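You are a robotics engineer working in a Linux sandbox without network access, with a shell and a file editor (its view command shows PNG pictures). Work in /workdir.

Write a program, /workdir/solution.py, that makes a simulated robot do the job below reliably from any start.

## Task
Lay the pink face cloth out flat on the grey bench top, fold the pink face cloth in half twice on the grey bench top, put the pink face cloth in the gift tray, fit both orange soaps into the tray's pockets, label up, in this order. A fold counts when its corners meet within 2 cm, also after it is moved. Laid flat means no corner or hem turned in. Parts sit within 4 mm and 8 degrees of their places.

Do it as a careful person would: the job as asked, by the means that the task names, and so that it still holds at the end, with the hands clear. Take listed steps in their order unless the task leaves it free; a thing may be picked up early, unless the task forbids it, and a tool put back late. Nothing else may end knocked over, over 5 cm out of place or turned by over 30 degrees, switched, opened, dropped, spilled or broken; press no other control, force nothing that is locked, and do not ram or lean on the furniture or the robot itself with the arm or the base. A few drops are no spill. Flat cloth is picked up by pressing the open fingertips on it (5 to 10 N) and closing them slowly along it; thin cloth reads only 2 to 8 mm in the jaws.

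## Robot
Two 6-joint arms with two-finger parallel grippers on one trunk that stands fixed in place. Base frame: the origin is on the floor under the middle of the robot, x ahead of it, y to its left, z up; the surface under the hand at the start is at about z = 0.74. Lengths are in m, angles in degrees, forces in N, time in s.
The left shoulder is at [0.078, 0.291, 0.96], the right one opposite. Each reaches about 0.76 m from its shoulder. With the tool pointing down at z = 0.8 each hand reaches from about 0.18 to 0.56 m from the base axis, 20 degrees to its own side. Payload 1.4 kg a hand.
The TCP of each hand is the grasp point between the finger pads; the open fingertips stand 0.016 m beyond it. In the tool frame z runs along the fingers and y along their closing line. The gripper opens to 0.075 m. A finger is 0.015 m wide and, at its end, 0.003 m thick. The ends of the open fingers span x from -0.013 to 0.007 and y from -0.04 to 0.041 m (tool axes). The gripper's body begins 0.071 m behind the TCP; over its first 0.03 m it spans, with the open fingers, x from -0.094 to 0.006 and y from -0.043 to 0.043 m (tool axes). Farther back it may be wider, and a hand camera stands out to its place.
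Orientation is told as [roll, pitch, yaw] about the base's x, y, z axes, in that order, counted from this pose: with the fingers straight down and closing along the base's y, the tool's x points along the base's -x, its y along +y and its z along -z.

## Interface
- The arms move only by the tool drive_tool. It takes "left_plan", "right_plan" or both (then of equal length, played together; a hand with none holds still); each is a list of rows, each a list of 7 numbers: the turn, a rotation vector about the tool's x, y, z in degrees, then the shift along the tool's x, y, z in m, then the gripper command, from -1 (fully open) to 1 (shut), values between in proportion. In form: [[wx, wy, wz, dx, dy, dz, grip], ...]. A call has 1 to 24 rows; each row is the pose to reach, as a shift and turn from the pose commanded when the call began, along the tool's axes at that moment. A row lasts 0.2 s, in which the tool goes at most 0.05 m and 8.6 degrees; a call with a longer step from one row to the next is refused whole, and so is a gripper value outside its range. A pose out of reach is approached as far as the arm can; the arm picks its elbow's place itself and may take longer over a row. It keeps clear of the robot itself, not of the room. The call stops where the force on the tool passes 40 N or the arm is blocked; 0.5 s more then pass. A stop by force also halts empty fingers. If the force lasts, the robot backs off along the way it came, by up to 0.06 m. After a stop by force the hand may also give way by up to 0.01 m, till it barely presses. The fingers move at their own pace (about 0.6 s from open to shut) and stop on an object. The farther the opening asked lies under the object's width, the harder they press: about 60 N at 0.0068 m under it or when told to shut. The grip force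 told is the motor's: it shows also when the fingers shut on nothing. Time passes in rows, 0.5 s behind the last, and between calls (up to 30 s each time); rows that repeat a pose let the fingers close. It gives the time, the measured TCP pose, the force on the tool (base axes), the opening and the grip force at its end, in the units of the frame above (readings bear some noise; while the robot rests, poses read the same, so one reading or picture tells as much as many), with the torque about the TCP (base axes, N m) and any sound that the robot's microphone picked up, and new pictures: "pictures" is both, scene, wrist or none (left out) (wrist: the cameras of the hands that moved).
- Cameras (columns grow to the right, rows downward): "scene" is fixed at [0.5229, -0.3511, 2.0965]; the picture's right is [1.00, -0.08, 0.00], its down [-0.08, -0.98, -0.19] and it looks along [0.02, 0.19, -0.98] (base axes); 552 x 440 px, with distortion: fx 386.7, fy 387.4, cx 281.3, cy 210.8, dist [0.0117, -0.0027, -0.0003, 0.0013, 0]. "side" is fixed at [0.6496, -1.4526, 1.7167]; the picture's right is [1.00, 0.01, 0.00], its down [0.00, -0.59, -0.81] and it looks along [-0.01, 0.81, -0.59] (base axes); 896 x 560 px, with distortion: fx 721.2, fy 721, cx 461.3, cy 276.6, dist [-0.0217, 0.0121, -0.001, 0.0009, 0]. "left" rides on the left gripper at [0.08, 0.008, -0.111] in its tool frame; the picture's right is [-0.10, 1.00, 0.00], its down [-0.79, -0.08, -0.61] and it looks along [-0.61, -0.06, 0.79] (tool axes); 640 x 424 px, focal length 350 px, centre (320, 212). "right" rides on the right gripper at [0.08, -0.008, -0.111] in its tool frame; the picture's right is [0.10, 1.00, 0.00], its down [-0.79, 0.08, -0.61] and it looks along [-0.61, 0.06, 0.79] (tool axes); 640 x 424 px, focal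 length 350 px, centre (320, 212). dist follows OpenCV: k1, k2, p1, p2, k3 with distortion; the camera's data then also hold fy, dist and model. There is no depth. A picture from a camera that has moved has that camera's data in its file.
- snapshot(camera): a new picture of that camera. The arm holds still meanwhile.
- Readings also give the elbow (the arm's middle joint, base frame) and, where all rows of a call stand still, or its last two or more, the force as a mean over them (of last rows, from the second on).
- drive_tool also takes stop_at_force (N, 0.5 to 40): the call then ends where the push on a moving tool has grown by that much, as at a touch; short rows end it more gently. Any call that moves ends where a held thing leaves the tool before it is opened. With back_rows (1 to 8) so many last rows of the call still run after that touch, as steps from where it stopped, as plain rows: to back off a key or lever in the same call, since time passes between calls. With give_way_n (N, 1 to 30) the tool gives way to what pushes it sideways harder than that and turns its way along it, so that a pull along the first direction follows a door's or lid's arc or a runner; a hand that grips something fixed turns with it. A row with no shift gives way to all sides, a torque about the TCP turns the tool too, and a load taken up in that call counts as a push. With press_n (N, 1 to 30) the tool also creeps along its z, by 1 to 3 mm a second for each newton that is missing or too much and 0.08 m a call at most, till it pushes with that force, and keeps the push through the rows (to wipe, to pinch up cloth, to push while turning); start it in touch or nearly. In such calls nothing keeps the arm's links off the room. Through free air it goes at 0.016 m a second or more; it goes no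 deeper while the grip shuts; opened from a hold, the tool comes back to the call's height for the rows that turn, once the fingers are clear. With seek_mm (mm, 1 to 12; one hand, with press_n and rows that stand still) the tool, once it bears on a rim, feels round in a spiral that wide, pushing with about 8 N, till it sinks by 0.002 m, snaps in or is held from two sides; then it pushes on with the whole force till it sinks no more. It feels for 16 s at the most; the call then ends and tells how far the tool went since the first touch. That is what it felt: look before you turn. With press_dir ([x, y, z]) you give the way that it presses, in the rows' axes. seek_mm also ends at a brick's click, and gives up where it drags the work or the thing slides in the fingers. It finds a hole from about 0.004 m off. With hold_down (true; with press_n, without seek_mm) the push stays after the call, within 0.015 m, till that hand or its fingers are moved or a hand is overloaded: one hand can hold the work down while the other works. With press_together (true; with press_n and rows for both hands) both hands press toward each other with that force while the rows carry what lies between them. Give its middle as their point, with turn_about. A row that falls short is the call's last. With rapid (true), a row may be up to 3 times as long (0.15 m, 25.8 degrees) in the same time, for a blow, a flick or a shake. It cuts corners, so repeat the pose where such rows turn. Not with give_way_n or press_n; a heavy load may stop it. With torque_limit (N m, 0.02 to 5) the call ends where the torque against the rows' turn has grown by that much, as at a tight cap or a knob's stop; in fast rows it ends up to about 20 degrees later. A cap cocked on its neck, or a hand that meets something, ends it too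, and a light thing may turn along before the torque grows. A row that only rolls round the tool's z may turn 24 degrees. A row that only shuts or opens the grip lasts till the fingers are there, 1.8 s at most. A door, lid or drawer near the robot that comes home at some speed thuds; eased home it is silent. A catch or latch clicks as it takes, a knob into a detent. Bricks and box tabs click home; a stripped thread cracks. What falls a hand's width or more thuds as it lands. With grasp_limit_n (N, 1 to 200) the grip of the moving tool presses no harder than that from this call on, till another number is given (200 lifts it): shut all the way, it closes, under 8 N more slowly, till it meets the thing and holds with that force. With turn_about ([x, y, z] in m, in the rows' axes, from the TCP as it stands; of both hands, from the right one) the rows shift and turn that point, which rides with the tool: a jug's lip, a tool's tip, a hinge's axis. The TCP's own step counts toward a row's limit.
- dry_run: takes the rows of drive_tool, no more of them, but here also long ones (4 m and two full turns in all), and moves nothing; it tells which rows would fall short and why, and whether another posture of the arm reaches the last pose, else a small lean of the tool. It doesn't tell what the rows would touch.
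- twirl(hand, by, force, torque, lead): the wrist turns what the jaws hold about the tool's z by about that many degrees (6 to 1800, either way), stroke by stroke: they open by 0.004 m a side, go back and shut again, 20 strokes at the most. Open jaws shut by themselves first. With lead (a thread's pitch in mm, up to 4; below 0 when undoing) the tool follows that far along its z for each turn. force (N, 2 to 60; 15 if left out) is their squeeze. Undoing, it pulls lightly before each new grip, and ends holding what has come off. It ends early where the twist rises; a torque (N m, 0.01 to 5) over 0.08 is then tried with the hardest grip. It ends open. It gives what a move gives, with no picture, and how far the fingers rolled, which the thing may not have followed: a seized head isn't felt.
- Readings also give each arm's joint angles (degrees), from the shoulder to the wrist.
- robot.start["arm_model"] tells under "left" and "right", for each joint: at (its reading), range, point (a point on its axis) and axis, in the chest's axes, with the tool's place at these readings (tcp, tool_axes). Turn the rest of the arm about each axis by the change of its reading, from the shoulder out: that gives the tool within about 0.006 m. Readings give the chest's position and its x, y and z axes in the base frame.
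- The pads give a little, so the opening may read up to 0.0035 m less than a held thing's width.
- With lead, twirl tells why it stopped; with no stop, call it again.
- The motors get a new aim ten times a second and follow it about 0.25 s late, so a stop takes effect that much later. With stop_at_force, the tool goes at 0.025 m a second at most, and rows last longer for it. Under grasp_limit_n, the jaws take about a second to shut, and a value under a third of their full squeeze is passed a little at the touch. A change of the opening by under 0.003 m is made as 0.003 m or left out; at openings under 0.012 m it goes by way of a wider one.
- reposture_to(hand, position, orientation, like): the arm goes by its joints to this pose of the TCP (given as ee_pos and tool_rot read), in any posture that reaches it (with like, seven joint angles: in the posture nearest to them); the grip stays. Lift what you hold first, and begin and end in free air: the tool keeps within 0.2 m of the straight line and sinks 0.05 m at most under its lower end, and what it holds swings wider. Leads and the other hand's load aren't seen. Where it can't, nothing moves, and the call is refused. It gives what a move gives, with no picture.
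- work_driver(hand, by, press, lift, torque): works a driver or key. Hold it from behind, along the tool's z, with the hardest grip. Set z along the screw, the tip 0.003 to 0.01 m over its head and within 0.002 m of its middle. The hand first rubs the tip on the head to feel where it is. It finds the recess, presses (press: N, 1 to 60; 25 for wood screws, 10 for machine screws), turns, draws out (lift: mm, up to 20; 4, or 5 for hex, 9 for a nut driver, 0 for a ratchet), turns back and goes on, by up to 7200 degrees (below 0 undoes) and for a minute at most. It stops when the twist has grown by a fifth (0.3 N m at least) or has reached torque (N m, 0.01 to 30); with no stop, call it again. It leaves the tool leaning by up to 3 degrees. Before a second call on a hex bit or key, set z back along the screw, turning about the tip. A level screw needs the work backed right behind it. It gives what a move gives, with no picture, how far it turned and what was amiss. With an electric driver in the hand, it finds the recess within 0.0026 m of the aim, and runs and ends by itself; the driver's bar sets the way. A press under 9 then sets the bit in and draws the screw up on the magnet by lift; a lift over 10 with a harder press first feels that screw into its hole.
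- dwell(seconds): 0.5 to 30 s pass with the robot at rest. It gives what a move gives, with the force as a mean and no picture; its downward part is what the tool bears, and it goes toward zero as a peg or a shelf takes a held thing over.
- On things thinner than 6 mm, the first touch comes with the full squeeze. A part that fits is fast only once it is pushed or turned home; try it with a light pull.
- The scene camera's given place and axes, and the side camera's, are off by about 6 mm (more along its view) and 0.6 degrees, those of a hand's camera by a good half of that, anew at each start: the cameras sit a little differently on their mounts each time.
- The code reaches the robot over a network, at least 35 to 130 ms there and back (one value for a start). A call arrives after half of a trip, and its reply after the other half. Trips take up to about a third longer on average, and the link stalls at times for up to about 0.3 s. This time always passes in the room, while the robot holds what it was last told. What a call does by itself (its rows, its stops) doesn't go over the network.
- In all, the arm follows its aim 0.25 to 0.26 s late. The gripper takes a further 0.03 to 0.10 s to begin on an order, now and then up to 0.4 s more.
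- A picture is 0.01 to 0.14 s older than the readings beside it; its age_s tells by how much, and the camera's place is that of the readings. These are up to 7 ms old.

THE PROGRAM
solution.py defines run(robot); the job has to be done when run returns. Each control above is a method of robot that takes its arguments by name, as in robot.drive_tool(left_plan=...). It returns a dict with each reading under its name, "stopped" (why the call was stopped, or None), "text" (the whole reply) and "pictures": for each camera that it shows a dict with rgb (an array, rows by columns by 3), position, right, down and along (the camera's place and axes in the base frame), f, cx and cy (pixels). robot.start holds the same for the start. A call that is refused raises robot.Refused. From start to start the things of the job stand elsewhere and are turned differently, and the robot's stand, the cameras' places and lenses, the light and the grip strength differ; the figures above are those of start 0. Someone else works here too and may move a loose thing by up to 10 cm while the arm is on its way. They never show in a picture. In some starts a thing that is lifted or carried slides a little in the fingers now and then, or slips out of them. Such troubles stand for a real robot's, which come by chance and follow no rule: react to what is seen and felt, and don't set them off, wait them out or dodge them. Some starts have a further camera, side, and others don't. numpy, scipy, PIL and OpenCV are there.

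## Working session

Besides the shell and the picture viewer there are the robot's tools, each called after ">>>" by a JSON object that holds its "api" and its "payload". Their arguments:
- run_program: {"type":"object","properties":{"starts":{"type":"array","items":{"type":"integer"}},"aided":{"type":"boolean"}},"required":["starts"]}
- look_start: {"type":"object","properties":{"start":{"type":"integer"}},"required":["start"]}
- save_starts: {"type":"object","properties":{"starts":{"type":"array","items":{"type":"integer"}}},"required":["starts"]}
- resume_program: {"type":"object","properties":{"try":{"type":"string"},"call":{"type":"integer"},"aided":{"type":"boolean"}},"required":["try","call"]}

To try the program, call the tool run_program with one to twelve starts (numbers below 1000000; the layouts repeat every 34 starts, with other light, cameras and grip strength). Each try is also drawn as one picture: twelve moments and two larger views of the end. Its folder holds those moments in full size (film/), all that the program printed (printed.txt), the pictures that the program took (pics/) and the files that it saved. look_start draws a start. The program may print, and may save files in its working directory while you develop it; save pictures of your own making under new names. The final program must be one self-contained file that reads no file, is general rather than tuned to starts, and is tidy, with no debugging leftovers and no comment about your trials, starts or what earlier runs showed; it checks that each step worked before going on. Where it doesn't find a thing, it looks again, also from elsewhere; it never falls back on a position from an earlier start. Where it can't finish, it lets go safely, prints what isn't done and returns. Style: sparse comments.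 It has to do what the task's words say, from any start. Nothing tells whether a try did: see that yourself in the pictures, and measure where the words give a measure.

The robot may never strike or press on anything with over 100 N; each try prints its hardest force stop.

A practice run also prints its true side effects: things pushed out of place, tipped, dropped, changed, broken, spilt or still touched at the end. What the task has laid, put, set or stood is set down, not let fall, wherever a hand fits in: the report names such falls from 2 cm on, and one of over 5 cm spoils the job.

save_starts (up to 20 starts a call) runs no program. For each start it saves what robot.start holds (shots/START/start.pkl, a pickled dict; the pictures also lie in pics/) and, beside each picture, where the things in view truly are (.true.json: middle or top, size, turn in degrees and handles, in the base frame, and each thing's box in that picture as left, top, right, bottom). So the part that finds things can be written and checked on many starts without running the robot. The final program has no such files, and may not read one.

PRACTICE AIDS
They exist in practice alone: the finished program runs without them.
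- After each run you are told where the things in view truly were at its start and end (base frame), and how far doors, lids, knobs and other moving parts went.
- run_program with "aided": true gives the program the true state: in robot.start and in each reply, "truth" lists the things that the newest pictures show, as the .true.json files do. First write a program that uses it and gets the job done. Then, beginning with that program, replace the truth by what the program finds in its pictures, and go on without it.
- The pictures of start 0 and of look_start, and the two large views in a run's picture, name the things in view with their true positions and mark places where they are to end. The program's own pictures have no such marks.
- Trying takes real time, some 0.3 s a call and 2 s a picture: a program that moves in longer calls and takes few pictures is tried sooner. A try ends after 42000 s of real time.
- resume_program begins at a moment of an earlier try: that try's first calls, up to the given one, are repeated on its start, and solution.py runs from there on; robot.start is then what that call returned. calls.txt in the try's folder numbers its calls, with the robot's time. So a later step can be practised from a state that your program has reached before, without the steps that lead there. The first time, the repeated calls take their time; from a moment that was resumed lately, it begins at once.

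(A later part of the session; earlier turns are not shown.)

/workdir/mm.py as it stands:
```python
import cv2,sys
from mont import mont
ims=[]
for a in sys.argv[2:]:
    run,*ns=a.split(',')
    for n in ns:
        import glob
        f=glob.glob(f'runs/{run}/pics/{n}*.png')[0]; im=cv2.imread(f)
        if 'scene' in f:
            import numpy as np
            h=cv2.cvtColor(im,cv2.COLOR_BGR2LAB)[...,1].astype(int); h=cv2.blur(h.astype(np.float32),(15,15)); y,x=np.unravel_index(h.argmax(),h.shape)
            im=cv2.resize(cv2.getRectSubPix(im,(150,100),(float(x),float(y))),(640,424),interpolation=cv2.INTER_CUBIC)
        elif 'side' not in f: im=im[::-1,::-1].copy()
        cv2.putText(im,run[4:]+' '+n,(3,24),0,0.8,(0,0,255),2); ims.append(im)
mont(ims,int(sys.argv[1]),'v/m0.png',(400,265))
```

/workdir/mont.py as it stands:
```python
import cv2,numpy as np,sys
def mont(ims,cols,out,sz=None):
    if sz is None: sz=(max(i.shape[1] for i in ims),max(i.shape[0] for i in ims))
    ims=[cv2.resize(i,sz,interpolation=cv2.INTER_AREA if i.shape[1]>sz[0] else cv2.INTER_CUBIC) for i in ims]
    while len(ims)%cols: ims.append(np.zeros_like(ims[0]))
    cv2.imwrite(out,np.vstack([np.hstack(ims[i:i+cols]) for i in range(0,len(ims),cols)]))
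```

View /workdir/v/m0.png

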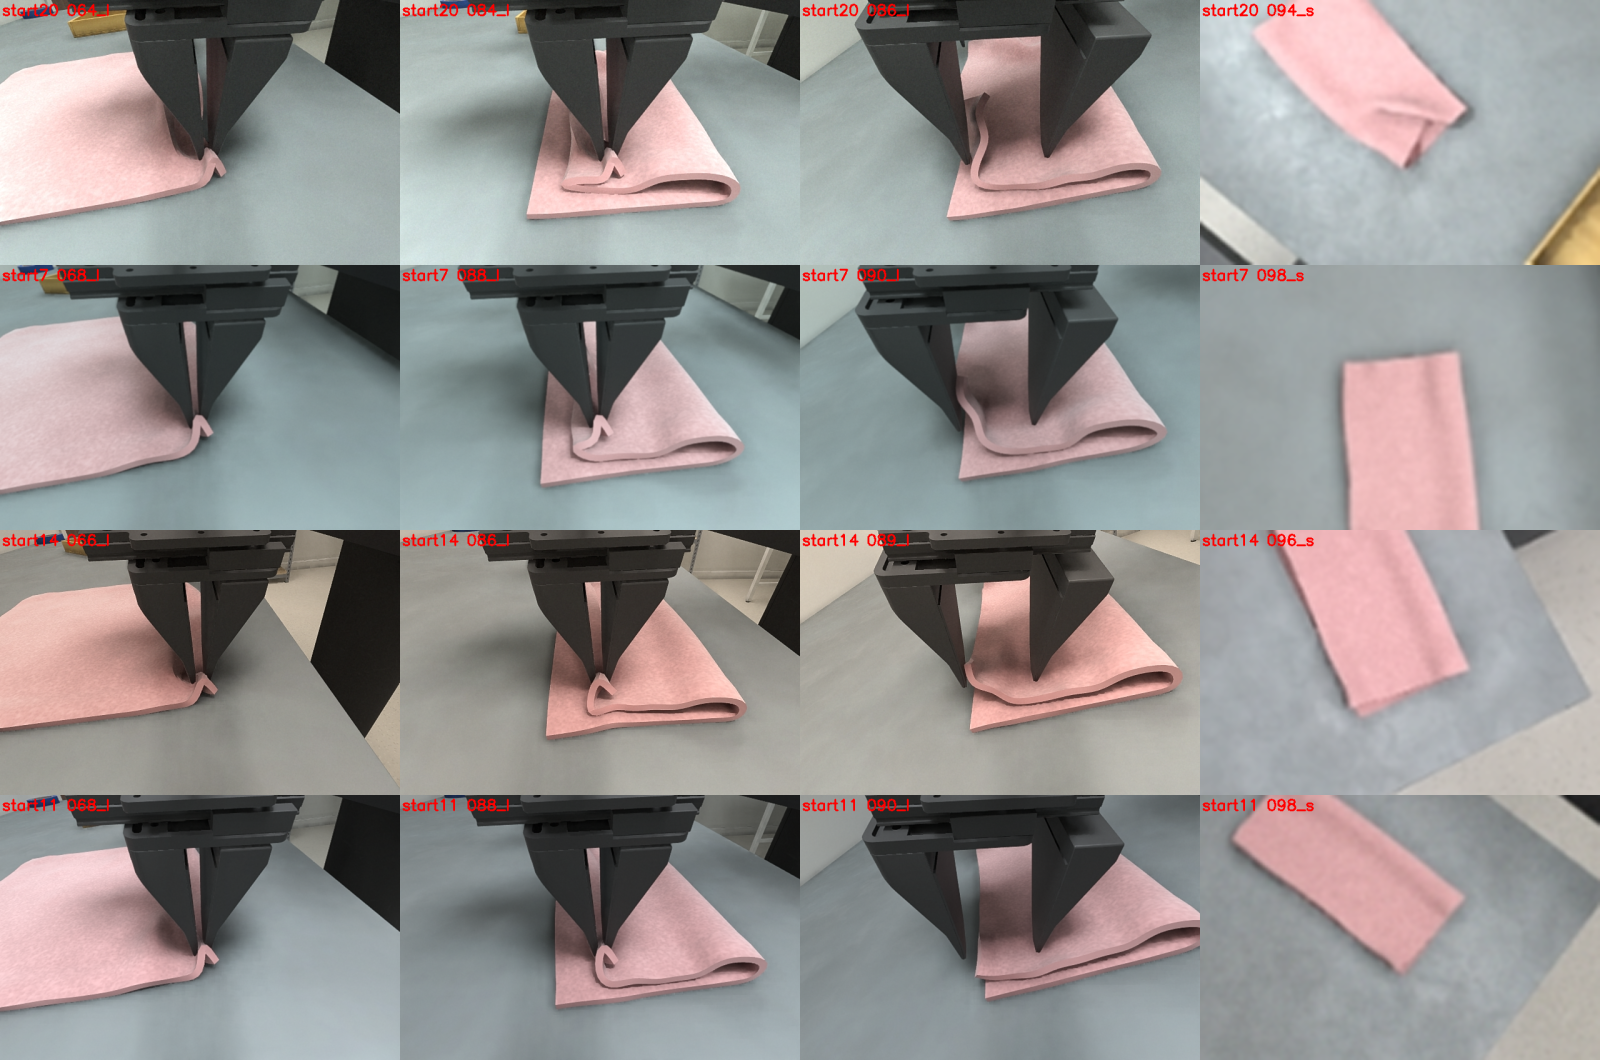

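```bash
cd /workdir; python3 mm.py 4 040_start20,070_l,074_l,080_l,082_l 040_start7,074_l,078_l,084_l,086_l 040_start14,073_l,076_l,082_l,084_l 040_start11,074_l,078_l,084_l,086_l; for s in 20 7 14 11 6 13; do echo == $s; awk '/^FOLD1/{p=1} /^FOLD2/{p=0} p' runs/040_start$s/log.txt | awk '/^BITE/{q=1} q' | grep -E "sight left|^TR (lay|placed)" | cut -c1-100; done
```

```text
== 20
  sight left [ 3. 52.] [7. 3.] 0.99
TR lay L tip [337, 245, 61] C [330, 264, 61] D [470, 287, 5] sh [11, 55] | R tip [342, 44, 64] B [33
  sight left [  0. -39.] [10. 55.] 0.99
TR lay L tip [402, 287, 70] C [396, 303, 69] D [474, 288, 5] sh [10, 16] | R tip [420, 76, 80] B [41
  sight left [-1. -2.] [10. 16.] 0.97
TR lay L tip [428, 249, 39] C [422, 266, 39] D [474, 287, 5] sh [9, 14] | R tip [447, 34, 48] B [443
TR placed L tip [437, 254, 13] C [430, 271, 13] D [483, 285, 5] sh [9, 14] | R tip [453, 44, 21] B [
== 7
  sight left [ 5. 20.] [-5. -7.] 0.98
TR lay L tip [334, 215, 61] C [328, 234, 66] D [468, 260, 3] sh [1, 13] | R tip [349, 10, 63] B [348
  sight left [ -1. -12.] [-0. 13.] 0.96
TR lay L tip [399, 231, 69] C [394, 248, 74] D [468, 260, 3] sh [-1, 1] | R tip [410, 18, 73] B [408
  sight left [-1.  0.] [-1.  1.] 0.97
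TR lay L tip [424, 223, 41] C [419, 240, 46] D [468, 260, 3] sh [-2, 1] | R tip [438, 12, 43] B [436
TR placed L tip [434, 223, 14] C [427, 241, 20] D [468, 260, 3] sh [-2, 1] | R tip [453, 14, 19] B [
== 14
  sight left [-4.  1.] [9. 3.] 0.98
TR lay L tip [351, 236, 61] C [341, 256, 64] D [471, 275, 3] sh [5, 4] | R tip [350, 24, 64] B [340,
  sight left [-1.  2.] [5. 4.] 0.99
TR lay L tip [401, 237, 67] C [392, 256, 70] D [471, 275, 3] sh [4, 6] | R tip [409, 23, 73] B [400,
  sight left [-2.  2.] [4. 6.] 0.99
TR lay L tip [433, 239, 40] C [424, 258, 43] D [471, 275, 3] sh [2, 8] | R tip [436, 24, 42] B [426,
TR placed L tip [441, 240, 16] C [431, 259, 20] D [474, 276, 3] sh [2, 8] | R tip [444, 23, 15] B [4
== 11
  sight left [-7. 10.] [ 3. -2.] 0.98
TR lay L tip [349, 231, 60] C [341, 249, 65] D [468, 271, 3] sh [-4, 8] | R tip [330, 23, 63] B [322
  sight left [ 0. -4.] [-4.  8.] 0.97
TR lay L tip [396, 240, 65] C [389, 257, 70] D [468, 271, 3] sh [-4, 4] | R tip [401, 28, 72] B [392
  sight left [1. 1.] [-4.  4.] 0.98
TR lay L tip [424, 240, 41] C [416, 256, 45] D [468, 271, 3] sh [-3, 5] | R tip [429, 27, 44] B [421
TR placed L tip [436, 240, 13] C [428, 257, 18] D [468, 273, 3] sh [-3, 5] | R tip [439, 26, 19] B [
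== 6
  sight left [-23.  15.] [ -7. -17.] 0.95
TR lay L tip [334, 225, 56] C [337, 238, 63] D [459, 262, 3] sh [-30, -1] | R tip [317, 14, 66] B [3
  sight left [2. 0.] [-30.  -2.] 0.9
TR lay L tip [368, 241, 62] C [372, 255, 69] D [459, 262, 3] sh [-28, -1] | R tip [391, 28, 77] B [3
  sight left [ 3. -1.] [-28.  -2.] 0.93
TR lay L tip [400, 242, 36] C [403, 255, 44] D [459, 262, 3] sh [-25, -3] | R tip [420, 24, 46] B [4
TR placed L tip [418, 241, 10] C [422, 254, 19] D [456, 263, 3] sh [-25, -3] | R tip [432, 24, 20] B
== 13
  sight left [-5. -4.] [-1. -7.] 0.97
TR lay L tip [353, 247, 61] C [354, 266, 76] D [469, 284, 3] sh [-7, -11] | R tip [341, 30, 63] B [3
  sight left [0. 1.] [ -6. -11.] 0.97
TR lay L tip [410, 241, 71] C [411, 260, 86] D [469, 284, 3] sh [-6, -10] | R tip [392, 19, 69] B [3
  sight left [-1.  3.] [ -6. -10.] 0.99
TR lay L tip [430, 244, 37] C [431, 261, 52] D [469, 284, 3] sh [-7, -6] | R tip [422, 18, 41] B [41
TR placed L tip [444, 245, 15] C [444, 262, 30] D [472, 282, 3] sh [-7, -6] | R tip [433, 21, 16] B 
```

View /workdir/v/m0.png

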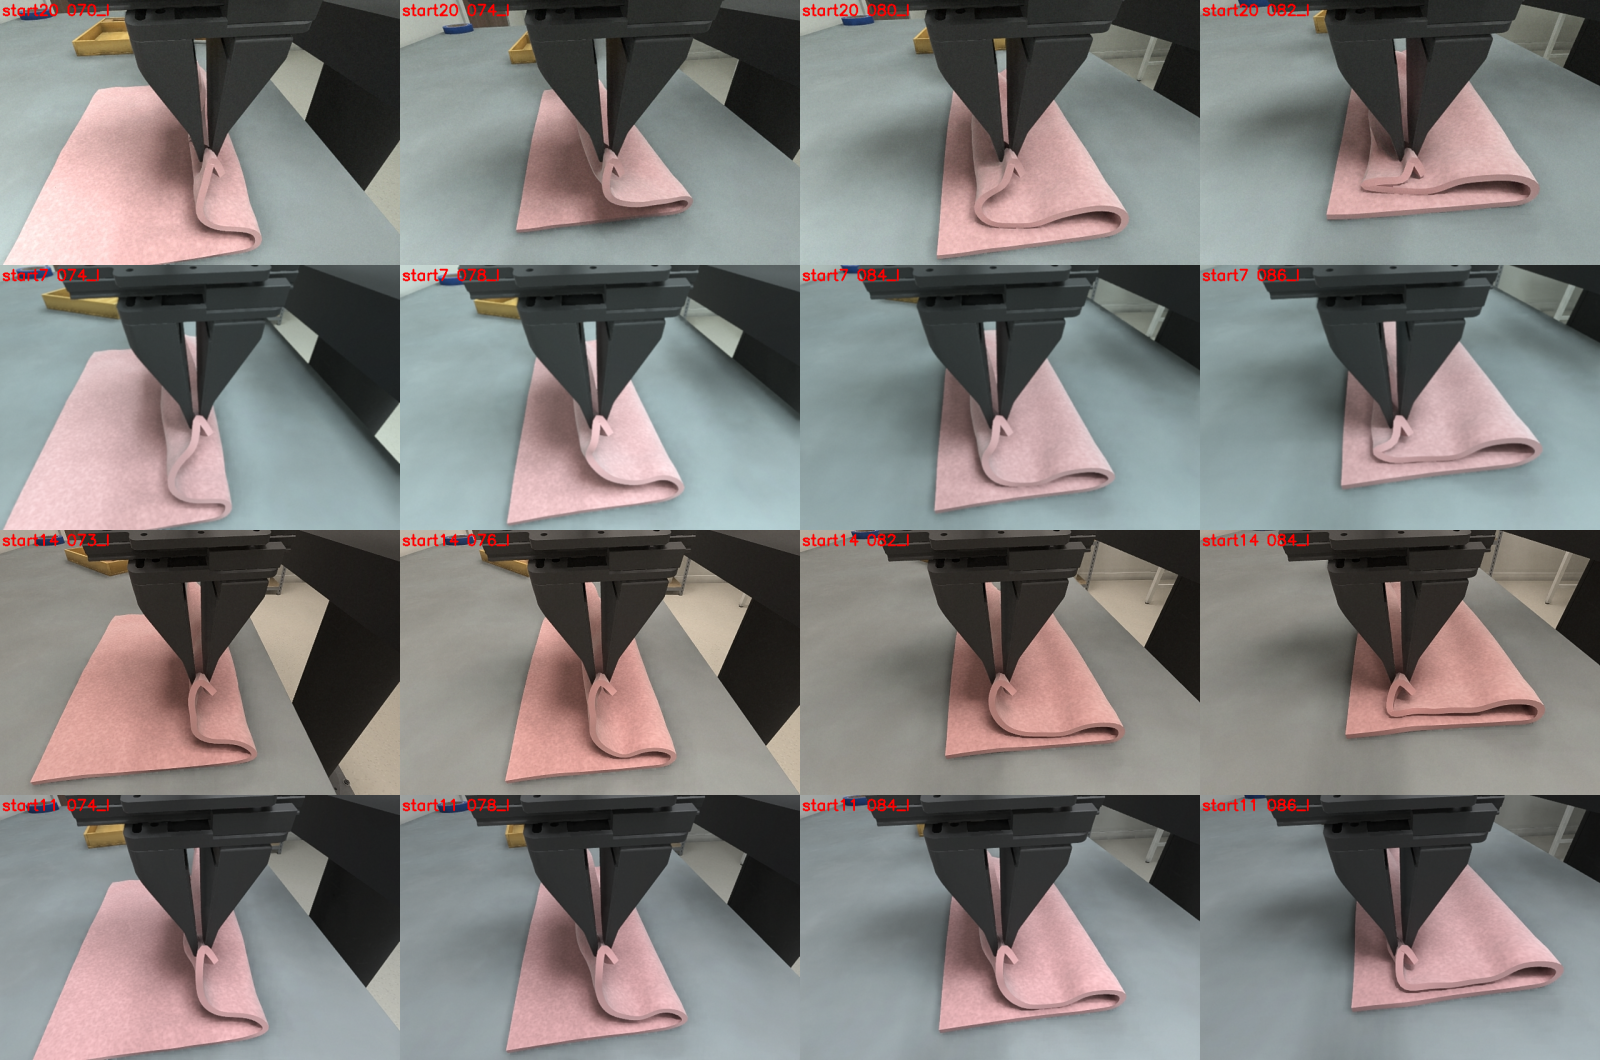

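```bash
cd /workdir; for s in 0 6 7 11 13 14 16 17 20 21 23; do echo == $s; tac runs/040_start$s/log.txt | awk '/^ST fold2/&&!d{p=1} p{print} /^FOLD2/&&p{p=0;d=1}' | tac | grep -E "sight|gauge|LEVEL|^TR (pinch|low|pinned)|^ST" | sed -e 's/| R tip \[[^]]*\]//' -e 's/sh \[[^]]*\] top.*//' | tr -s ' ' | awk '/sight|gauge|LEVEL/{sub(/ sight left/,"s"); printf "%s;", $0; next} {print ""; print $0}' | grep -v '^$' | cut -c1-260; done
```

```text
== 0
s [0. 0.] [-14. 13.] 0.95;s [ 1. -2.] [-14. 13.] 0.94;s [ 2. -1.] [-13. 11.] 0.91; gauge l in=-1.5 side=-2.7 level=3.3; LEVEL l layers=2 bench=-0.3 step=3.6 trim=-4.0;
TR pinch L tip [385, 264, 2] C [435, 286, 17] D [423, 286, 5] sh [-11, 11] B [455, 28, 14] A [453, 32, 3] 
s [ 6. 21.] [-11. 10.] 0.98;s [ 8. -3.] [-12. 31.] 0.98;s [ 4. -1.] [-12. 27.] 0.97;
TR low L tip [401, 69, 18] C [446, 82, 38] D [434, 87, 26] sh [-12, 27] B [451, 27, 10] A [449, 32, 3] 
TR pinned L tip [402, 42, 23] C [456, 18, 19] D [447, 34, 26] sh [-12, 27] B [454, 20, 8] A [452, 25, 3] 
ST fold2 B[2, -5] C[5, -7] D[-4, 8] max=17 z [3, 8, 19, 25] A [452, 24] top 46 t=177
== 6
s [-2. 8.] [ -7. -17.] 0.97;s [0. 0.] [-9. -9.] 0.96;s [-1. 2.] [-9. -9.] 0.93; gauge l in=3.8 side=1.7 level=1.4; LEVEL l layers=2 bench=-1.3 step=4.2 trim=-3.4;
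TR pinch L tip [405, 175, 3] C [453, 200, 19] D [455, 206, 5] sh [-11, -6] B [465, -48, 12] A [469, -47, 3] 
s [ 9. 24.] [-10. -7.] 0.98;s [13. 1.] [-13. 15.] 0.97;s [15. 1.] [-13. 14.] 0.98;
TR low L tip [409, 1, 17] C [456, 8, 39] D [460, 17, 29] sh [-11, 15] B [465, -42, 12] A [469, -42, 3] 
TR pinned L tip [413, -28, 21] C [465, -60, 20] D [473, -39, 30] sh [-11, 15] B [474, -48, 9] A [479, -46, 3] 
ST fold2 B[-4, 0] C[-13, -12] D[-4, 7] max=21 z [3, 9, 19, 25] A [479, -46] top 39 t=268
== 7
s [0. 3.] [-5. -7.] 0.92;s [-2. 1.] [-5. -4.] 0.92;s [-4. -2.] [-7. -3.] 0.83; gauge l in=-1.2 side=4.1 level=4.0; LEVEL l layers=2 bench=1.0 step=4.0 trim=-3.6;
TR pinch L tip [419, 280, 5] C [466, 297, 21] D [447, 293, 3] sh [-11, -6] B [464, 50, 11] A [458, 57, 3] 
s [8. 0.] [-11. -5.] 0.98;s [ 4. -2.] [-11. -4.] 0.97;s [ 2. -1.] [-11. -6.] 0.98;
TR low L tip [418, 79, 18] C [468, 79, 41] D [445, 98, 21] sh [-11, -8] B [447, 50, 13] A [441, 58, 3] 
TR pinned L tip [420, 50, 26] C [465, 34, 11] D [451, 59, 27] sh [-11, -8] B [452, 41, 8] A [446, 50, 3] 
ST fold2 B[6, -10] C[19, -16] D[7, 5] max=25 z [3, 8, 10, 25] A [445, 49] top 41 t=158
== 11
s [-2. 1.] [ 3. -2.] 0.96;s [-1. 1.] [ 1. -1.] 0.95;s [0. 0.] [0. 0.] 0.91; gauge l in=-2.5 side=-0.8 level=3.2; LEVEL l layers=2 bench=0.0 step=4.0 trim=-3.6;
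TR pinch L tip [415, 247, 4] C [457, 265, 21] D [448, 275, 3] sh [0, 0] B [464, 12, 15] A [463, 19, 3] 
s [-4. 3.] [0. 0.] 0.99;s [-6. -1.] [-0. 3.] 0.98;s [-6. -1.] [-0. 2.] 0.98;
TR low L tip [423, 41, 19] C [469, 40, 46] D [459, 66, 25] sh [0, 1] B [467, 12, 12] A [464, 19, 3] 
TR pinned L tip [427, 11, 23] C [486, 0, 15] D [473, 15, 32] sh [0, 1] B [473, 4, 8] A [470, 12, 3] 
ST fold2 B[3, -7] C[16, -11] D[8, 2] max=19 z [3, 8, 15, 28] A [470, 12] top 39 t=143
== 13
s [3. 0.] [ 0. -7.] 0.91;s [-2. 0.] [ 3. -7.] 0.91;s [-15. 0.] [ 1. -7.] 0.84; gauge l in=-1.5 side=14.7 level=4.6;s [-5. 0.] [-10. -9.] 0.89; gauge l in=-2.0 side=5.8 level=4.5; LEVEL l layers=2 bench=0.3 step=4.4 trim=-3.1;
TR pinch L tip [406, 271, 6] C [463, 279, 26] D [442, 286, 22] sh [-16, -8] B [459, 27, 13] A [471, 43, 3] 
s [-4. 13.] [-15. -9.] 0.94;s [-2. -1.] [-16. 4.] 0.94;s [-2. 0.] [-16. 4.] 0.95;
TR low L tip [414, 69, 19] C [474, 54, 27] D [453, 74, 39] sh [-16, 4] B [455, 37, 11] A [465, 52, 3] 
TR pinned L tip [413, 39, 24] C [477, 43, 12] D [456, 76, 35] sh [-16, 4] B [453, 32, 7] A [465, 47, 3] 
ST fold2 B[-11, -16] C[13, -3] D[6, 7] max=29 z [3, 5, 11, 21] A [465, 59] top 42 t=267
== 14
s [-5. 3.] [9. 3.] 0.94;s [0. 1.] [4. 6.] 0.92;s [-12. -3.] [4. 7.] 0.9; gauge l in=-1.2 side=7.8 level=3.1; LEVEL l layers=2 bench=-0.3 step=4.4 trim=-3.1;
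TR pinch L tip [410, 275, 3] C [463, 295, 23] D [448, 305, 3] sh [-8, 4] B [466, 39, 14] A [472, 49, 3] 
s [ 9. 10.] [-8. 4.] 0.98;s [10. -2.] [-8. 14.] 0.98;s [10. -1.] [-8. 13.] 0.98;
TR low L tip [423, 70, 20] C [477, 65, 41] D [463, 94, 27] sh [-8, 12] B [458, 37, 13] A [464, 48, 3] 
TR pinned L tip [422, 41, 25] C [475, 30, 10] D [468, 43, 32] sh [-8, 12] B [457, 32, 8] A [464, 43, 3] 
ST fold2 B[-8, -10] C[12, -13] D[6, -3] max=19 z [3, 7, 9, 27] A [464, 43] top 40 t=148
== 16
s [2. 1.] [ -9. -12.] 0.97;s [-4. 1.] [ -7. -11.] 0.96;s [-1. -1.] [-11. -10.] 0.92; gauge l in=0.4 side=0.0 level=2.9; LEVEL l layers=2 bench=-0.8 step=4.4 trim=-3.2;
TR pinch L tip [392, 250, 3] C [442, 273, 14] D [438, 281, 3] sh [-11, -11] B [465, 14, 11] A [465, 24, 3] 
s [ 5. 18.] [-12. -11.] 0.98;s [ 6. -1.] [-12. 7.] 0.97;s [7. 1.] [-12. 6.] 0.98;
TR low L tip [404, 66, 17] C [458, 48, 41] D [451, 83, 27] sh [-12, 7] B [465, 20, 10] A [467, 30, 3] 
TR pinned L tip [409, 35, 22] C [470, 8, 15] D [463, 24, 29] sh [-12, 7] B [472, 10, 7] A [473, 21, 3] 
ST fold2 B[-1, -10] C[-1, -12] D[-8, 3] max=17 z [3, 8, 16, 24] A [475, 12] top 38 t=182
== 17
s [2. 6.] [ 7. -7.] 0.97;s [-2. 2.] [ 9. -1.] 0.96;s [ 0. -1.] [7. 1.] 0.92; gauge l in=-0.8 side=2.5 level=2.7; LEVEL l layers=2 bench=0.6 step=3.8 trim=-3.8;
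TR pinch L tip [434, 212, 4] C [472, 230, 21] D [469, 241, 3] sh [7, -1] B [485, -27, 15] A [494, -20, 3] 
s [-8. 5.] [ 7. -0.] 0.97;s [-7. -2.] [7. 6.] 0.98;s [-6. -1.] [7. 4.] 0.98;
TR low L tip [445, 12, 16] C [488, 8, 38] D [482, 38, 28] sh [7, 3] B [478, -13, 13] A [487, -7, 3] 
TR pinned L tip [452, -20, 24] C [497, -22, 24] D [488, 11, 45] sh [7, 3] B [486, -23, 12] A [495, -17, 3] 
ST fold2 B[-8, -7] C[5, -6] D[8, 3] max=20 z [3, 10, 19, 26] A [495, -17] top 40 t=152
== 20
s [-3. 5.] [7. 3.] 0.9;s [ 1. -2.] [4. 8.] 0.88;s [-7. 0.] [5. 6.] 0.8; gauge l in=-1.8 side=8.1 level=3.2; LEVEL l layers=2 bench=-0.1 step=3.8 trim=-3.8;
TR pinch L tip [429, 316, 4] C [472, 336, 8] D [449, 324, 11] sh [-3, 6] B [474, 80, 19] A [464, 87, 3] 
s [15. -2.] [-2. 6.] 0.94;s [14. -5.] [-2. 6.] 0.95;s [14. -3.] [-2. 2.] 0.95;
TR low L tip [419, 108, 20] C [469, 104, 40] D [438, 118, 23] sh [-3, 1] B [467, 84, 20] A [461, 93, 3] 
TR pinned L tip [422, 83, 27] C [472, 89, 30] D [441, 117, 23] sh [-3, 1] B [470, 84, 22] A [466, 95, 3] 
ST fold2 B[7, -11] C[11, -9] D[-19, -6] max=31 z [3, 9, 18, 33] A [466, 94] top 40 t=160
== 21
s [7. 0.] [-16. -6.] 0.97;s [-4. 1.] [-9. -6.] 0.96;s [-3. 0.] [-13. -5.] 0.95; gauge l in=-1.9 side=2.4 level=3.4; LEVEL l layers=2 bench=0.0 step=3.4 trim=-4.3;
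TR pinch L tip [396, 259, 4] C [438, 273, 11] D [436, 288, 3] sh [-17, -4] B [447, 19, 15] A [452, 26, 3] 
s [4. 4.] [-16. -5.] 0.98;s [-1. -1.] [-17. -1.] 0.97;s [-2. 0.] [-17. -2.] 0.97;
TR low L tip [400, 52, 19] C [446, 60, 34] D [438, 88, 26] sh [-17, -1] B [445, 21, 12] A [450, 27, 3] 
TR pinned L tip [403, 23, 27] C [465, 14, 20] D [446, 79, 31] sh [-17, -1] B [450, 14, 10] A [455, 20, 3] 
ST fold2 B[-4, -7] C[12, -7] D[9, 7] max=19 z [3, 9, 18, 20] A [454, 22] top 37 t=222
== 23
s [-8. 2.] [ 3. -27.] 0.98;s [-4. 1.] [ -5. -25.] 0.97;s [ 0. -1.] [ -9. -24.] 0.95; gauge l in=-3.8 side=1.0 level=1.2; LEVEL l layers=2 bench=0.4 step=3.6 trim=-4.1;
TR pinch L tip [468, 169, 4] C [525, 196, 11] D [505, 192, 4] sh [-13, -22] B [539, -65, 3] A [520, -71, 3] 
s [ 7. 15.] [ -9. -25.] 0.93;s [9. 2.] [-12. -12.] 0.92;s [7. 1.] [-12. -12.] 0.9;
TR low L tip [485, -32, 19] C [541, -17, 47] D [524, -12, 28] sh [-14, -10] B [538, -64, 3] A [516, -67, 3] 
TR pinned L tip [488, -55, 24] C [558, -65, 21] D [528, -23, 40] sh [-14, -10] B [545, -60, 3] A [524, -65, 3] 
ST fold2 B[22, 5] C[34, -1] D[16, 16] max=34 z [3, 3, 4, 25] A [524, -66] top 39 t=170
```

```bash
cd /workdir; cat src/b_vision.py | sed -n 1,242p
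```

```text
# ---------------------------------------------------------------- pictures

# Corners of a finger in the tool frame, y counted outward from its pad.
FINGER = np.array([[0.008, 0, 0.016], [0.008, 0.003, 0.016], [-0.013, 0, 0.016], [-0.013, 0.003, 0.016],
                   [0.007, 0.025, -0.05], [0.007, -0.001, -0.05], [-0.05, -0.001, -0.05],
                   [-0.04, 0.028, -0.05], [0.007, 0.025, -0.075]])
HOUSING = np.array([[x, y, z] for x in (0.006, -0.09) for y in (-0.046, 0.046) for z in (-0.056, -0.1)])


class View:
    """A picture with its camera, and its colours as measured against the grey bench."""

    def __init__(self, picture):
        self.rgb = np.asarray(picture['rgb'], np.float32)
        self.at = np.array(picture['position'], float)
        u, _, vt = np.linalg.svd([picture['right'], picture['down'], picture['along']])
        self.axes = u @ vt
        self.K = np.array([[picture['f'], 0, picture['cx']],
                           [0, picture.get('fy') or picture['f'], picture['cy']], [0, 0, 1.0]])
        self.dist = np.array(np.zeros(5) if picture.get('dist') is None else picture['dist'], float)
        self.seen = np.ones(self.rgb.shape[:2], np.uint8)
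        self.grey = None

    def pixels(self, points):
        c = (np.asarray(points, float) - self.at) @ self.axes.T
        depth = np.maximum(c[..., 2], 1e-3)
        x, y = c[..., 0] / depth, c[..., 1] / depth
        k1, k2, p1, p2, k3 = self.dist
        r2 = np.minimum(x * x + y * y, 2.0)
        g = 1 + r2 * (k1 + r2 * (k2 + r2 * k3))
        x, y = x * g + 2 * p1 * x * y + p2 * (r2 + 2 * x * x), y * g + p1 * (r2 + 2 * y * y) + 2 * p2 * x * y
        return np.stack([self.K[0, 0] * x + self.K[0, 2], self.K[1, 1] * y + self.K[1, 2]], -1)

    def hide(self, points):
        hull = cv2.convexHull(self.pixels(points).astype(np.int32))
        cv2.fillConvexPoly(self.seen, hull, 0)
        cv2.polylines(self.seen, [hull], True, 0, 4)

    def hide_gripper(self, p, R, width):
        for part in [HOUSING] + [(FINGER + [0, width / 2, 0]) * [1, s, 1] for s in (1, -1)]:
            self.hide(p + part @ R.T)

    def hide_pink(self):
        r, g, b = cv2.split(cv2.blur(self.rgb, (5, 5)) / self.grey)
        pink = (r > 1.1 * g) & (g - b < 0.03 * g + 0.4 * (r - g))
        pink = cv2.morphologyEx(pink.astype(np.uint8), cv2.MORPH_OPEN, np.ones((7, 7), np.uint8))
        self.seen[cv2.dilate(pink, np.ones((9, 9), np.uint8)) > 0] = 0

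    def mount_error(self, p, R, width):
        """How far the camera sits from its given place, in tool axes, going by the fingertips."""
        ends = p + np.array([[0.007, s * (width / 2 + 0.0016), TIP] for s in (1, -1)]) @ R.T
        grey = cv2.GaussianBlur(self.rgb.mean(2), (0, 0), 0.8)
        found = []
        for u, v in self.pixels(ends).astype(int):
            window = grey[v - 30:v + 40, u - 32:u + 33]
            dark, bright = np.percentile(window, (4, 60))
            labels = cv2.connectedComponents((window < (dark + bright) / 2).astype(np.uint8))[1]
            rows, columns = np.nonzero(labels == np.bincount(labels[-1], minlength=2)[1:].argmax() + 1)
            if bright < 1.6 * dark or not len(rows) or rows.min() < 3:
                return None
            end = columns[rows < rows.min() + 3]
            if np.ptp(end) > 14:
                return None
            found.append([u - 32 + end.mean(), v - 30 + rows.min() - 0.5])
        fit = least_squares(lambda d: (self.pixels(ends - R @ d) - found).ravel(), np.zeros(3), x_scale=0.001)
        return fit.x if abs(fit.fun).max() < 4 and norm(fit.x) < 0.015 else None

    def balance(self, region=None):
        """Take the commonest nearly colourless tone as the bench's grey."""
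        rgb = cv2.blur(self.rgb, (5, 5))
        use = (self.seen > 0) if region is None else region
        px = rgb[use & (rgb.max(2) < 250) & (rgb.min(2) > 45)][::3]
        ab = np.log(px[:, [0, 2]] / px[:, 1:2])
        plain = (ab[:, 0] < 0.12) & (abs(ab[:, 1] + 0.03) < 0.18) & (ab[:, 0] > -0.22)
        self.grey = np.median(px[plain], 0) if plain.sum() > 200 else np.full(3, 160.0)


class Patch:
    """A view redrawn from straight above on a level plane; columns run along x, rows along y."""

    def __init__(self, view, low, high, res, z=BENCH + 0.003):
        self.low, self.res = np.array(low, float), res
        xs, ys = np.meshgrid(np.arange(low[0], high[0], res), np.arange(low[1], high[1], res))
        uv = view.pixels(np.stack([xs, ys, np.full_like(xs, z)], -1)).astype(np.float32)
        rgb = cv2.remap(view.rgb, uv, None, cv2.INTER_LINEAR, borderMode=cv2.BORDER_REPLICATE)
        self.seen = cv2.remap(view.seen, uv, None, cv2.INTER_NEAREST) > 0
        self.xy = np.stack([xs, ys], -1)
        rgb = cv2.GaussianBlur(rgb, (0, 0), 0.8)
        self.glare = rgb[..., 0] > 249
        rgb = rgb * (view.grey[1] / view.grey)
        self.light = rgb[..., 1] / view.grey[1]
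        self.red = (rgb[..., 0] - rgb[..., 1]) / (rgb[..., 1] + 12)
        self.yellow = (rgb[..., 1] - rgb[..., 2]) / (rgb[..., 1] + 12)
        self.rgb = rgb  #DEV

    def place(self, px):
        return self.low + np.asarray(px, float) * self.res

    def pink(self):
        level = np.where(self.yellow < 0.03 + 0.4 * self.red, self.red, 0).astype(np.float32)
        size = int(0.03 / self.res) | 1
        smooth = cv2.blur(level, (size // 5 | 1, size // 5 | 1))
        peak = cv2.dilate(smooth, np.ones((size, size), np.uint8))
        # The cloth is the first thing to be overexposed, and then loses its colour.
        mask = (level > np.clip(0.5 * peak, 0.06, 0.17)) | (self.glare & (self.yellow < 0.09))
        mask &= self.seen & (self.light > 0.2)
        return cv2.morphologyEx(mask.astype(np.uint8), cv2.MORPH_OPEN, np.ones((3, 3), np.uint8))

    def wood(self):
        return ramp(self.yellow, 0.08, 0.18) * ramp(self.red, -0.08, -0.02) * self.seen

    def mean_over(self, level, yaw, *boxes):
        """At each place, the mean level in boxes (x, y, half length, half width) turned by yaw."""
        half = int(max(math.hypot(abs(x) + a, abs(y) + b) for x, y, a, b in boxes) / self.res) + 2
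        xy = np.stack(np.meshgrid(*[np.arange(-half, half + 1) * self.res] * 2), -1)
        u, v = xy @ heading(yaw), xy @ heading(yaw + 90)
        kernel = sum(np.clip(0.5 + np.minimum(a - abs(u - x), b - abs(v - y)) / self.res, 0, 1)
                     for x, y, a, b in boxes)
        return cv2.filter2D(level.astype(np.float32), -1, kernel / kernel.sum(), borderType=cv2.BORDER_CONSTANT)


def ramp(level, start, end):
    return np.clip((level - start) / (end - start), 0, 1)


def fit_line(points):
    middle = points.mean(0)
    return middle, np.linalg.svd(points - middle, full_matrices=False)[2][0]


def crossing(a, b):
    return a[0] + a[1] * np.linalg.solve(np.c_[a[1], -b[1]], b[0] - a[0])[0]


class Corner:
    def __init__(self, index, xy, inward, angle):
        self.index, self.xy, self.inward, self.angle = index, xy, inward, angle


class Outline:
    """The cloth's silhouette: points 2 mm apart, anticlockwise, and its corners."""

    STEP = 0.002

    def __init__(self, points):
        if cv2.contourArea(points.astype(np.float32), True) < 0:
            points = points[::-1]
        points = sum(np.roll(points, k, 0) for k in range(-2, 3)) / 5
        ring = np.vstack([points, points[:1]])
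        run = np.r_[0, np.cumsum(np.linalg.norm(np.diff(ring, axis=0), axis=1))]
        at = np.arange(0, run[-1], self.STEP)
        self.points = np.c_[np.interp(at, run, ring[:, 0]), np.interp(at, run, ring[:, 1])]
        m = cv2.moments((self.points * 1000).astype(np.float32))
        self.area = m['m00'] / 1e6
        self.centre = np.array([m['m10'], m['m01']]) / m['m00'] / 1000
        self.corners = self.find_corners()

    def stretch(self, a, b):
        return self.points[np.arange(a, b + 1) % len(self.points)]

    def find_corners(self):
        pts = self.points
        ahead = np.roll(pts, -14, 0) - np.roll(pts, -3, 0)
        behind = np.roll(pts, 3, 0) - np.roll(pts, 14, 0)
        bend = wrap(np.degrees(np.arctan2(ahead[:, 1], ahead[:, 0]) - np.arctan2(behind[:, 1], behind[:, 0])))
        bend = sum(np.roll(bend, k) for k in range(-3, 4)) / 7
        peak = np.max([np.roll(bend, k) for k in range(-12, 13)], 0)
        corners = []
        for i in np.flatnonzero((bend >= peak) & (bend > 38)):
            inward = unit(unit(ahead[i]) - unit(behind[i]))
            near = self.stretch(i - 6, i + 6)
            k = int(np.argmin(near @ inward))
            corners.append(Corner(i + k - 6, near[k], inward, 180 - bend[i]))
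        return corners

    def between(self, a, b):
        return self.stretch(a.index, a.index + (b.index - a.index) % len(self.points))

    def bulge(self, a, b):
        """How far the outline strays from the straight line from corner a on to corner b."""
        return float(abs((self.between(a, b) - a.xy) @ left_of(unit(b.xy - a.xy))).max())

    def quad(self):
        """The four crossings of the sides of the enclosing rectangle, each side fitted by itself."""
        box = cv2.boxPoints(cv2.minAreaRect((self.points * 1000).astype(np.float32))) / 1000
        if cv2.contourArea(box.astype(np.float32), True) < 0:
            box = box[::-1]
        ends = [int(np.argmin(np.linalg.norm(self.points - c, axis=1))) for c in box]
        lines = []
        for a, b in zip(ends, ends[1:] + ends[:1]):
            side = self.stretch(a, a + (b - a) % len(self.points))
            lines.append(fit_line(side[len(side) // 10:len(side) - len(side) // 10]))
        return np.array([crossing(lines[i - 1], lines[i]) for i in range(4)])

    def is_like(self, other):
        return np.linalg.norm(self.points[::5, None] - other.points, axis=2).min(1).mean() < 0.005

    def is_flat(self):
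        if self.area < 0.955 * CLOTH ** 2:
            return False
        quad = self.quad()
        sides = np.linalg.norm(quad - np.roll(quad, 1, 0), axis=1)
        cut = max(np.linalg.norm(self.points - c, axis=1).min() for c in quad)
        return sides.min() > 0.955 * CLOTH and cut < 0.011


def find_cloth(view):
    patch = Patch(view, (0.05, -0.85), (1.0, 0.95), 0.0015)
    mask = cv2.morphologyEx(patch.pink(), cv2.MORPH_CLOSE, np.ones((3, 3), np.uint8))
    contours = cv2.findContours(mask, cv2.RETR_EXTERNAL, cv2.CHAIN_APPROX_NONE)[0]
    best, most = None, 0.03
    for contour in contours:
        if 0.006 < cv2.contourArea(contour) * patch.res ** 2 < 1.4 * CLOTH ** 2:
            inside = cv2.drawContours(np.zeros_like(mask), [contour], 0, 1, -1) > 0
            pinkness = np.percentile(patch.red[inside] - patch.yellow[inside], 80)
            if pinkness > most:
                best, most = contour, pinkness
    return None if best is None else Outline(patch.place(best[:, 0]))


def match_outline(view, points, xy, radius, search, z):
    """Where a hand camera sees the stretch of the outline round xy: the shift, or None."""
    res, half = 0.001, 1.5 * radius + search
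    patch = Patch(view, xy - half, xy + half, res, BENCH + z)
    sample = np.where(patch.seen, 2.0 * patch.pink() - 1, 0)
    pad = int(search / res)
    drawn = np.zeros(np.add(sample.shape, 2 * pad), np.uint8)
    cv2.fillPoly(drawn, [np.round(((points - patch.low) / res + pad) * 8).astype(np.int32)], 1, shift=3)
    drawn = 2 * drawn.astype(np.float32) - 1
    shifts = (pad - np.stack(np.meshgrid(np.arange(2 * pad + 1), np.arange(2 * pad + 1)), -1)) * res
    shift = np.zeros(2)
    for spread in (max(radius, 0.8 * search), radius, radius):
        weight = np.exp(-((patch.xy - xy - shift) ** 2).sum(-1) / (2 * spread ** 2)) * patch.seen
        if (weight * (sample > 0)).sum() < 0.03 * weight.sum():
            return None
        score = cv2.matchTemplate(drawn, (sample * weight / weight.sum()).astype(np.float32), cv2.TM_CCORR)
        best = np.unravel_index(np.argmax(score - 0.015 * (shifts ** 2).sum(-1) / search ** 2), score.shape)
        shift = shifts[best]
    DBG['match'] = round(float(score[best]), 2)  #DEV
    return shift if score[best] > 0.7 and abs(shift).max() < search else None
```

```bash
cd /workdir; ls runs | tr '\n' ' ' | cut -c1-2500; echo; for d in runs/03[0-9]* runs/029*; do b=$(basename $d); if grep -q "^STOW" $d/log.txt 2>/dev/null; then python3 an8.py $b 2>/dev/null | grep -v -E "gauge|LEVEL" | cut -c1-150; fi; done
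```

```text
003_start0 004_start0 004_start26 004_start7 005_start0 005_start1 005_start11 005_start17 005_start20 005_start21 005_start22 005_start26 005_start33 005_start4 005_start7 005_start8 006_start0 006_start1 006_start11 006_start17 006_start20 006_start21 006_start22 006_start26 006_start33 006_start4 006_start7 006_start8 007_start0 007_start1 007_start11 007_start17 007_start20 007_start21 007_start22 007_start26 007_start33 007_start4 007_start7 007_start8 008_start0 008_start1 008_start2 008_start3 008_start4 008_start5 009_start10 009_start12 009_start19 009_start2 009_start22 009_start26 009_start3 009_start33 009_start4 009_start5 009_start8 009_start9 010_start10 010_start12 010_start19 010_start2 010_start22 010_start26 010_start3 010_start33 010_start4 010_start5 010_start8 010_start9 011_start0 011_start1 011_start13 011_start16 011_start19 011_start28 011_start33 011_start8 012_start0 012_start1 012_start13 012_start16 012_start19 012_start22 013_start10 013_start12 013_start19 013_start2 013_start22 013_start26 013_start3 013_start33 013_start4 013_start5 013_start8 013_start9 014_start10 014_start12 014_start19 014_start2 014_start22 014_start26 014_start3 014_start33 014_start4 014_start5 014_start8 014_start9 015_start4 016_start10 016_start12 016_start19 016_start2 016_start22 016_start26 016_start3 016_start33 016_start4 016_start5 016_start8 016_start9 017_start4 018_start4 019_start4 020_start4 021_start4 022_start4 023_start4 024_start4 025_start4 026_start10 026_start12 026_start19 026_start2 026_start22 026_start26 026_start3 026_start33 026_start4 026_start5 026_start8 026_start9 027_start10 028_start10 028_start12 028_start19 028_start2 028_start22 028_start26 028_start3 028_start33 028_start4 028_start5 028_start8 028_start9 029_start4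 030_start4 031_start4 032_start4 033_start10 034_start10 035_start10 036_start10 037_start10 038_start10 038_start19 038_start4 038_start5 039_start12 039_start2 039_start22 039_start3 040_start0 040_start1 040_start11 040_start13 040_start14 040_start16 040_start17 040_start20 040_start21 040_start23 040_start6 040_start7 

== 034_start10
held  z=3 lean=45 pitch=-0 w=9.0 [[92, -52, 0], [93, -61, 5], [100, -60, 11], [87, -45, 26]] [106 111 117 102]
up    z=147 lean=-42 pitch=-4 w=8.5 [[2, 40, -120], [-12, 62, -91], [-24, 62, -91], [-37, 49, -66]] [127 111 113  90]
over  z=146 lean=-41 pitch=-1 w=8.5 [[8, 31, -121], [1, 55, -90], [-14, 56, -90], [-29, 47, -64]] [125 105 107  85]
down  z=102 lean=41 pitch=1 w=8.5 [[4, -33, -94], [-4, -56, -89], [15, -58, -89], [31, -49, -64]] [100 105 107  86]
down  z=68 lean=41 pitch=1 w=8.5 [[23, -36, -61], [25, -63, -60], [38, -61, -59], [42, -52, -51]] [75 91 93 84]
down  z=44 lean=41 pitch=1 w=8.5 [[45, -38, -36], [49, -65, -36], [61, -63, -30], [65, -53, -20]] [69 89 93 86]
down  z=32 lean=41 pitch=1 w=8.5 [[56, -39, -24], [59, -65, -24], [71, -63, -18], [76, -51, -4]] [72 91 97 92]
stow  z=57 lean=11 pitch=3 w=61.5 [[86, -44, -49], [90, -70, -49], [102, -67, -43], [104, -55, -29]] [108 124 130 121]
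== 036_start10
held  z=12 lean=-48 pitch=9 w=9.0 [[10, 40, -10], [16, 42, -6], [24, 49, 7], [17, 37, 21]] [43 45 55 46]
up    z=147 lean=8 pitch=-18 w=8.3 [[-34, -21, -2], [-20, -38, 7], [-21, -37, 25], [-4, -28, 29]] [40 44 50 41]
over  z=141 lean=-37 pitch=-16 w=8.3 [[-23, -22, 17], [1, -38, 18], [13, -38, 31], [27, -29, 21]] [36 42 50 45]
down  z=98 lean=-38 pitch=-14 w=8.3 [[-22, -20, 23], [-4, -38, 20], [8, -38, 32], [23, -30, 22]] [38 43 50 44]
down  z=67 lean=-38 pitch=-14 w=8.3 [[-15, -19, 29], [-4, -38, 20], [7, -39, 33], [22, -30, 23]] [38 43 51 44]
down  z=43 lean=-38 pitch=-14 w=8.3 [[-10, -21, 29], [-4, -38, 21], [7, -37, 34], [22, -30, 23]] [37 43 51 44]
down  z=27 lean=-38 pitch=-14 w=8.3 [[-3, -24, 26], [-6, -38, 22], [6, -37, 35], [21, -30, 24]] [35 44 51 44]
stow  z=58 lean=-13 pitch=-12 w=30.0 [[-24, -38, -9], [6, -41, -9], [17, -44, -17], [11, -36, -31]] [46 43 50 49]
== 037_start10
held  z=10 lean=28 pitch=44 w=8.8 [[105, 44, -7], [113, 44, -2], [111, 52, 5], [91, 46, 15]] [114 121 123 103]
up    z=174 lean=-28 pitch=-42 w=8.5 [[15, -28, -132], [2, -45, -120], [-12, -49, -108], [-24, -53, -74]] [136 128 119  94]
over  z=173 lean=-29 pitch=-40 w=8.5 [[20, -31, -131], [5, -47, -121], [-5, -49, -110], [-19, -55, -76]] [136 129 120  96]
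down  z=134 lean=29 pitch=39 w=8.5 [[-11, 32, -131], [3, 46, -121], [11, 48, -110], [23, 55, -76]] [136 130 121  97]
down  z=119 lean=29 pitch=39 w=8.5 [[41, 45, -115], [52, 49, -107], [57, 48, -95], [44, 51, -70]] [131 129 121  97]
down  z=101 lean=29 pitch=39 w=8.5 [[80, 46, -85], [87, 50, -73], [86, 47, -56], [63, 53, -46]] [126 124 114  94]
down  z=79 lean=29 pitch=39 w=8.5 [[76, 49, -71], [79, 51, -65], [76, 48, -56], [54, 54, -51]] [115 114 107  92]
down  z=50 lean=29 pitch=39 w=8.5 [[101, 50, -42], [103, 50, -35], [98, 49, -26], [75, 54, -21]] [120 120 113  95]
down  z=24 lean=30 pitch=40 w=8.5 [[113, 51, -16], [112, 51, -9], [107, 50, 0], [84, 55, 4]] [125 124 118 100]
stow  z=62 lean=9 pitch=41 w=49.5 [[134, 50, -54], [133, 52, -47], [130, 51, -38], [106, 54, -34]] [153 151 145 124]
== 038_start10
held  z=5 lean=37 pitch=16 w=9.0 [[100, 42, -2], [111, 54, 0], [112, 64, 5], [98, 47, 18]] [109 124 130 110]
over  z=179 lean=-10 pitch=-32 w=8.3 [[33, -53, -112], [19, -72, -113], [27, -83, -89], [-4, -80, -63]] [128 135 124 101]
rim   z=109 lean=3 pitch=22 w=8.0 [[-9, 48, -101], [42, 63, -100], [44, 76, -72], [34, 66, -67]] [112 126 114 100]
down  z=23 lean=1 pitch=16 w=8.0 [[63, 55, -15], [108, 63, -15], [94, 73, 16], [82, 62, 13]] [ 85 126 120 104]
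stow  z=55 lean=0 pitch=16 w=50.0 [[91, 55, -47], [137, 64, -47], [122, 72, -16], [110, 61, -19]] [116 158 142 127]
== 038_start19
held  z=10 lean=-38 pitch=-23 w=9.3 [[-100, -65, -7], [-115, -65, 2], [-48, -68, 23], [7, -37, 27]] [119 132  86  46]
over  z=189 lean=-18 pitch=-20 w=8.9 [[32, -52, -127], [8, -55, -130], [-16, -55, -118], [-2, -41, 22]] [141 141 131  46]
rim   z=111 lean=16 pitch=20 w=8.9 [[44, 62, -103], [61, 59, -101], [61, 56, -95], [3, 38, 22]] [128 131 125  44]
down  z=25 lean=18 pitch=20 w=8.9 [[104, 66, -17], [116, 60, -8], [113, 57, -3], [0, 37, 24]] [124 131 126  44]
stow  z=81 lean=17 pitch=21 w=50.5 [[118, 64, -73], [130, 58, -64], [128, 56, -59], [9, 44, -45]] [153 156 151  64]
== 038_start4
held  z=1 lean=36 pitch=13 w=9.0 [[107, 52, 2], [117, 57, 6], [99, 75, 7], [88, 63, 20]] [119 130 125 110]
over  z=177 lean=-7 pitch=-12 w=8.3 [[28, -51, -116], [13, -60, -117], [10, -70, -92], [-11, -72, -63]] [130 132 117  96]
rim   z=109 lean=-1 pitch=11 w=8.3 [[27, 45, -101], [40, 60, -101], [18, 71, -93], [20, 70, -65]] [114 124 119  98]
down  z=22 lean=-1 pitch=12 w=8.3 [[100, 47, -14], [108, 60, -9], [89, 73, -9], [68, 71, 4]] [112 124 115  98]
stow  z=58 lean=-1 pitch=11 w=50.3 [[131, 49, -50], [139, 62, -44], [119, 75, -45], [99, 74, -32]] [149 158 147 128]
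== 038_start5
held  z=8 lean=39 pitch=10 w=9.5 [[90, 67, -5], [94, 64, 2], [100, 60, 11], [83, 52, 18]] [113 114 117  99]
over  z=182 lean=-23 pitch=-24 w=8.4 [[40, -38, -113], [42, -51, -89], [15, -76, -78], [1, -76, -47]] [126 110 110  89]
rim   z=116 lean=7 pitch=14 w=8.4 [[-4, 58, -108], [-7, 62, -97], [8, 69, -89], [9, 67, -63]] [122 115 112  92]
down  z=24 lean=0 pitch=9 w=8.4 [[74, 68, -16], [71, 72, -10], [78, 75, -2], [56, 69, 7]] [102 102 108  90]
stow  z=63 lean=0 pitch=8 w=49.8 [[98, 68, -55], [97, 72, -49], [103, 75, -41], [84, 71, -34]] [132 130 134 115]
== 039_start12
held  z=6 lean=38 pitch=12 w=8.7 [[110, 33, -3], [121, 26, 3], [117, 38, 8], [106, 30, 21]] [114 123 123 112]
over  z=165 lean=-34 pitch=-12 w=8.2 [[6, -31, -119], [-14, -37, -116], [-17, -52, -102], [-32, -48, -79]] [123 123 116  98]
rim   z=102 lean=30 pitch=13 w=8.2 [[77, 30, -66], [82, 30, -58], [72, 50, -60], [61, 50, -52]] [105 104 106  94]
down  z=25 lean=2 pitch=13 w=8.0 [[106, 39, -17], [114, 38, -10], [105, 56, -10], [90, 55, 6]] [114 121 119 106]
stow  z=64 lean=0 pitch=14 w=50.2 [[139, 39, -56], [146, 36, -49], [135, 55, -49], [121, 54, -34]] [155 159 154 137]
== 039_start2
== 039_start22
held  z=5 lean=34 pitch=26 w=7.8 [[115, 47, -2], [115, 40, 5], [119, 43, 16], [105, 51, 22]] [124 122 127 119]
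over  z=155 lean=-30 pitch=-22 w=6.8 [[7, -47, -123], [-3, -47, -115], [-16, -47, -114], [-6, -65, -81]] [131 124 124 104]
rim   z=106 lean=27 pitch=23 w=6.8 [[46, 50, -98], [52, 47, -94], [62, 49, -89], [32, 65, -75]] [120 117 119 105]
down  z=23 lean=3 pitch=24 w=6.8 [[105, 55, -15], [103, 53, -8], [108, 53, 3], [75, 73, 4]] [119 116 120 105]
stow  z=59 lean=1 pitch=24 w=39.9 [[130, 56, -51], [128, 53, -44], [134, 53, -33], [101, 74, -33]] [150 146 148 130]
== 039_start3
stow  z=17 lean=35 pitch=30 w=5.5 [[149, -9, -14], [151, -22, -8], [153, 0, -6], [116, 18, 0]] [150 153 153 118]
stow  z=15 lean=35 pitch=25 w=4.0 [[148, 4, -12], [152, -8, -6], [151, 13, -4], [104, 32, 1]] [149 153 152 108]
```

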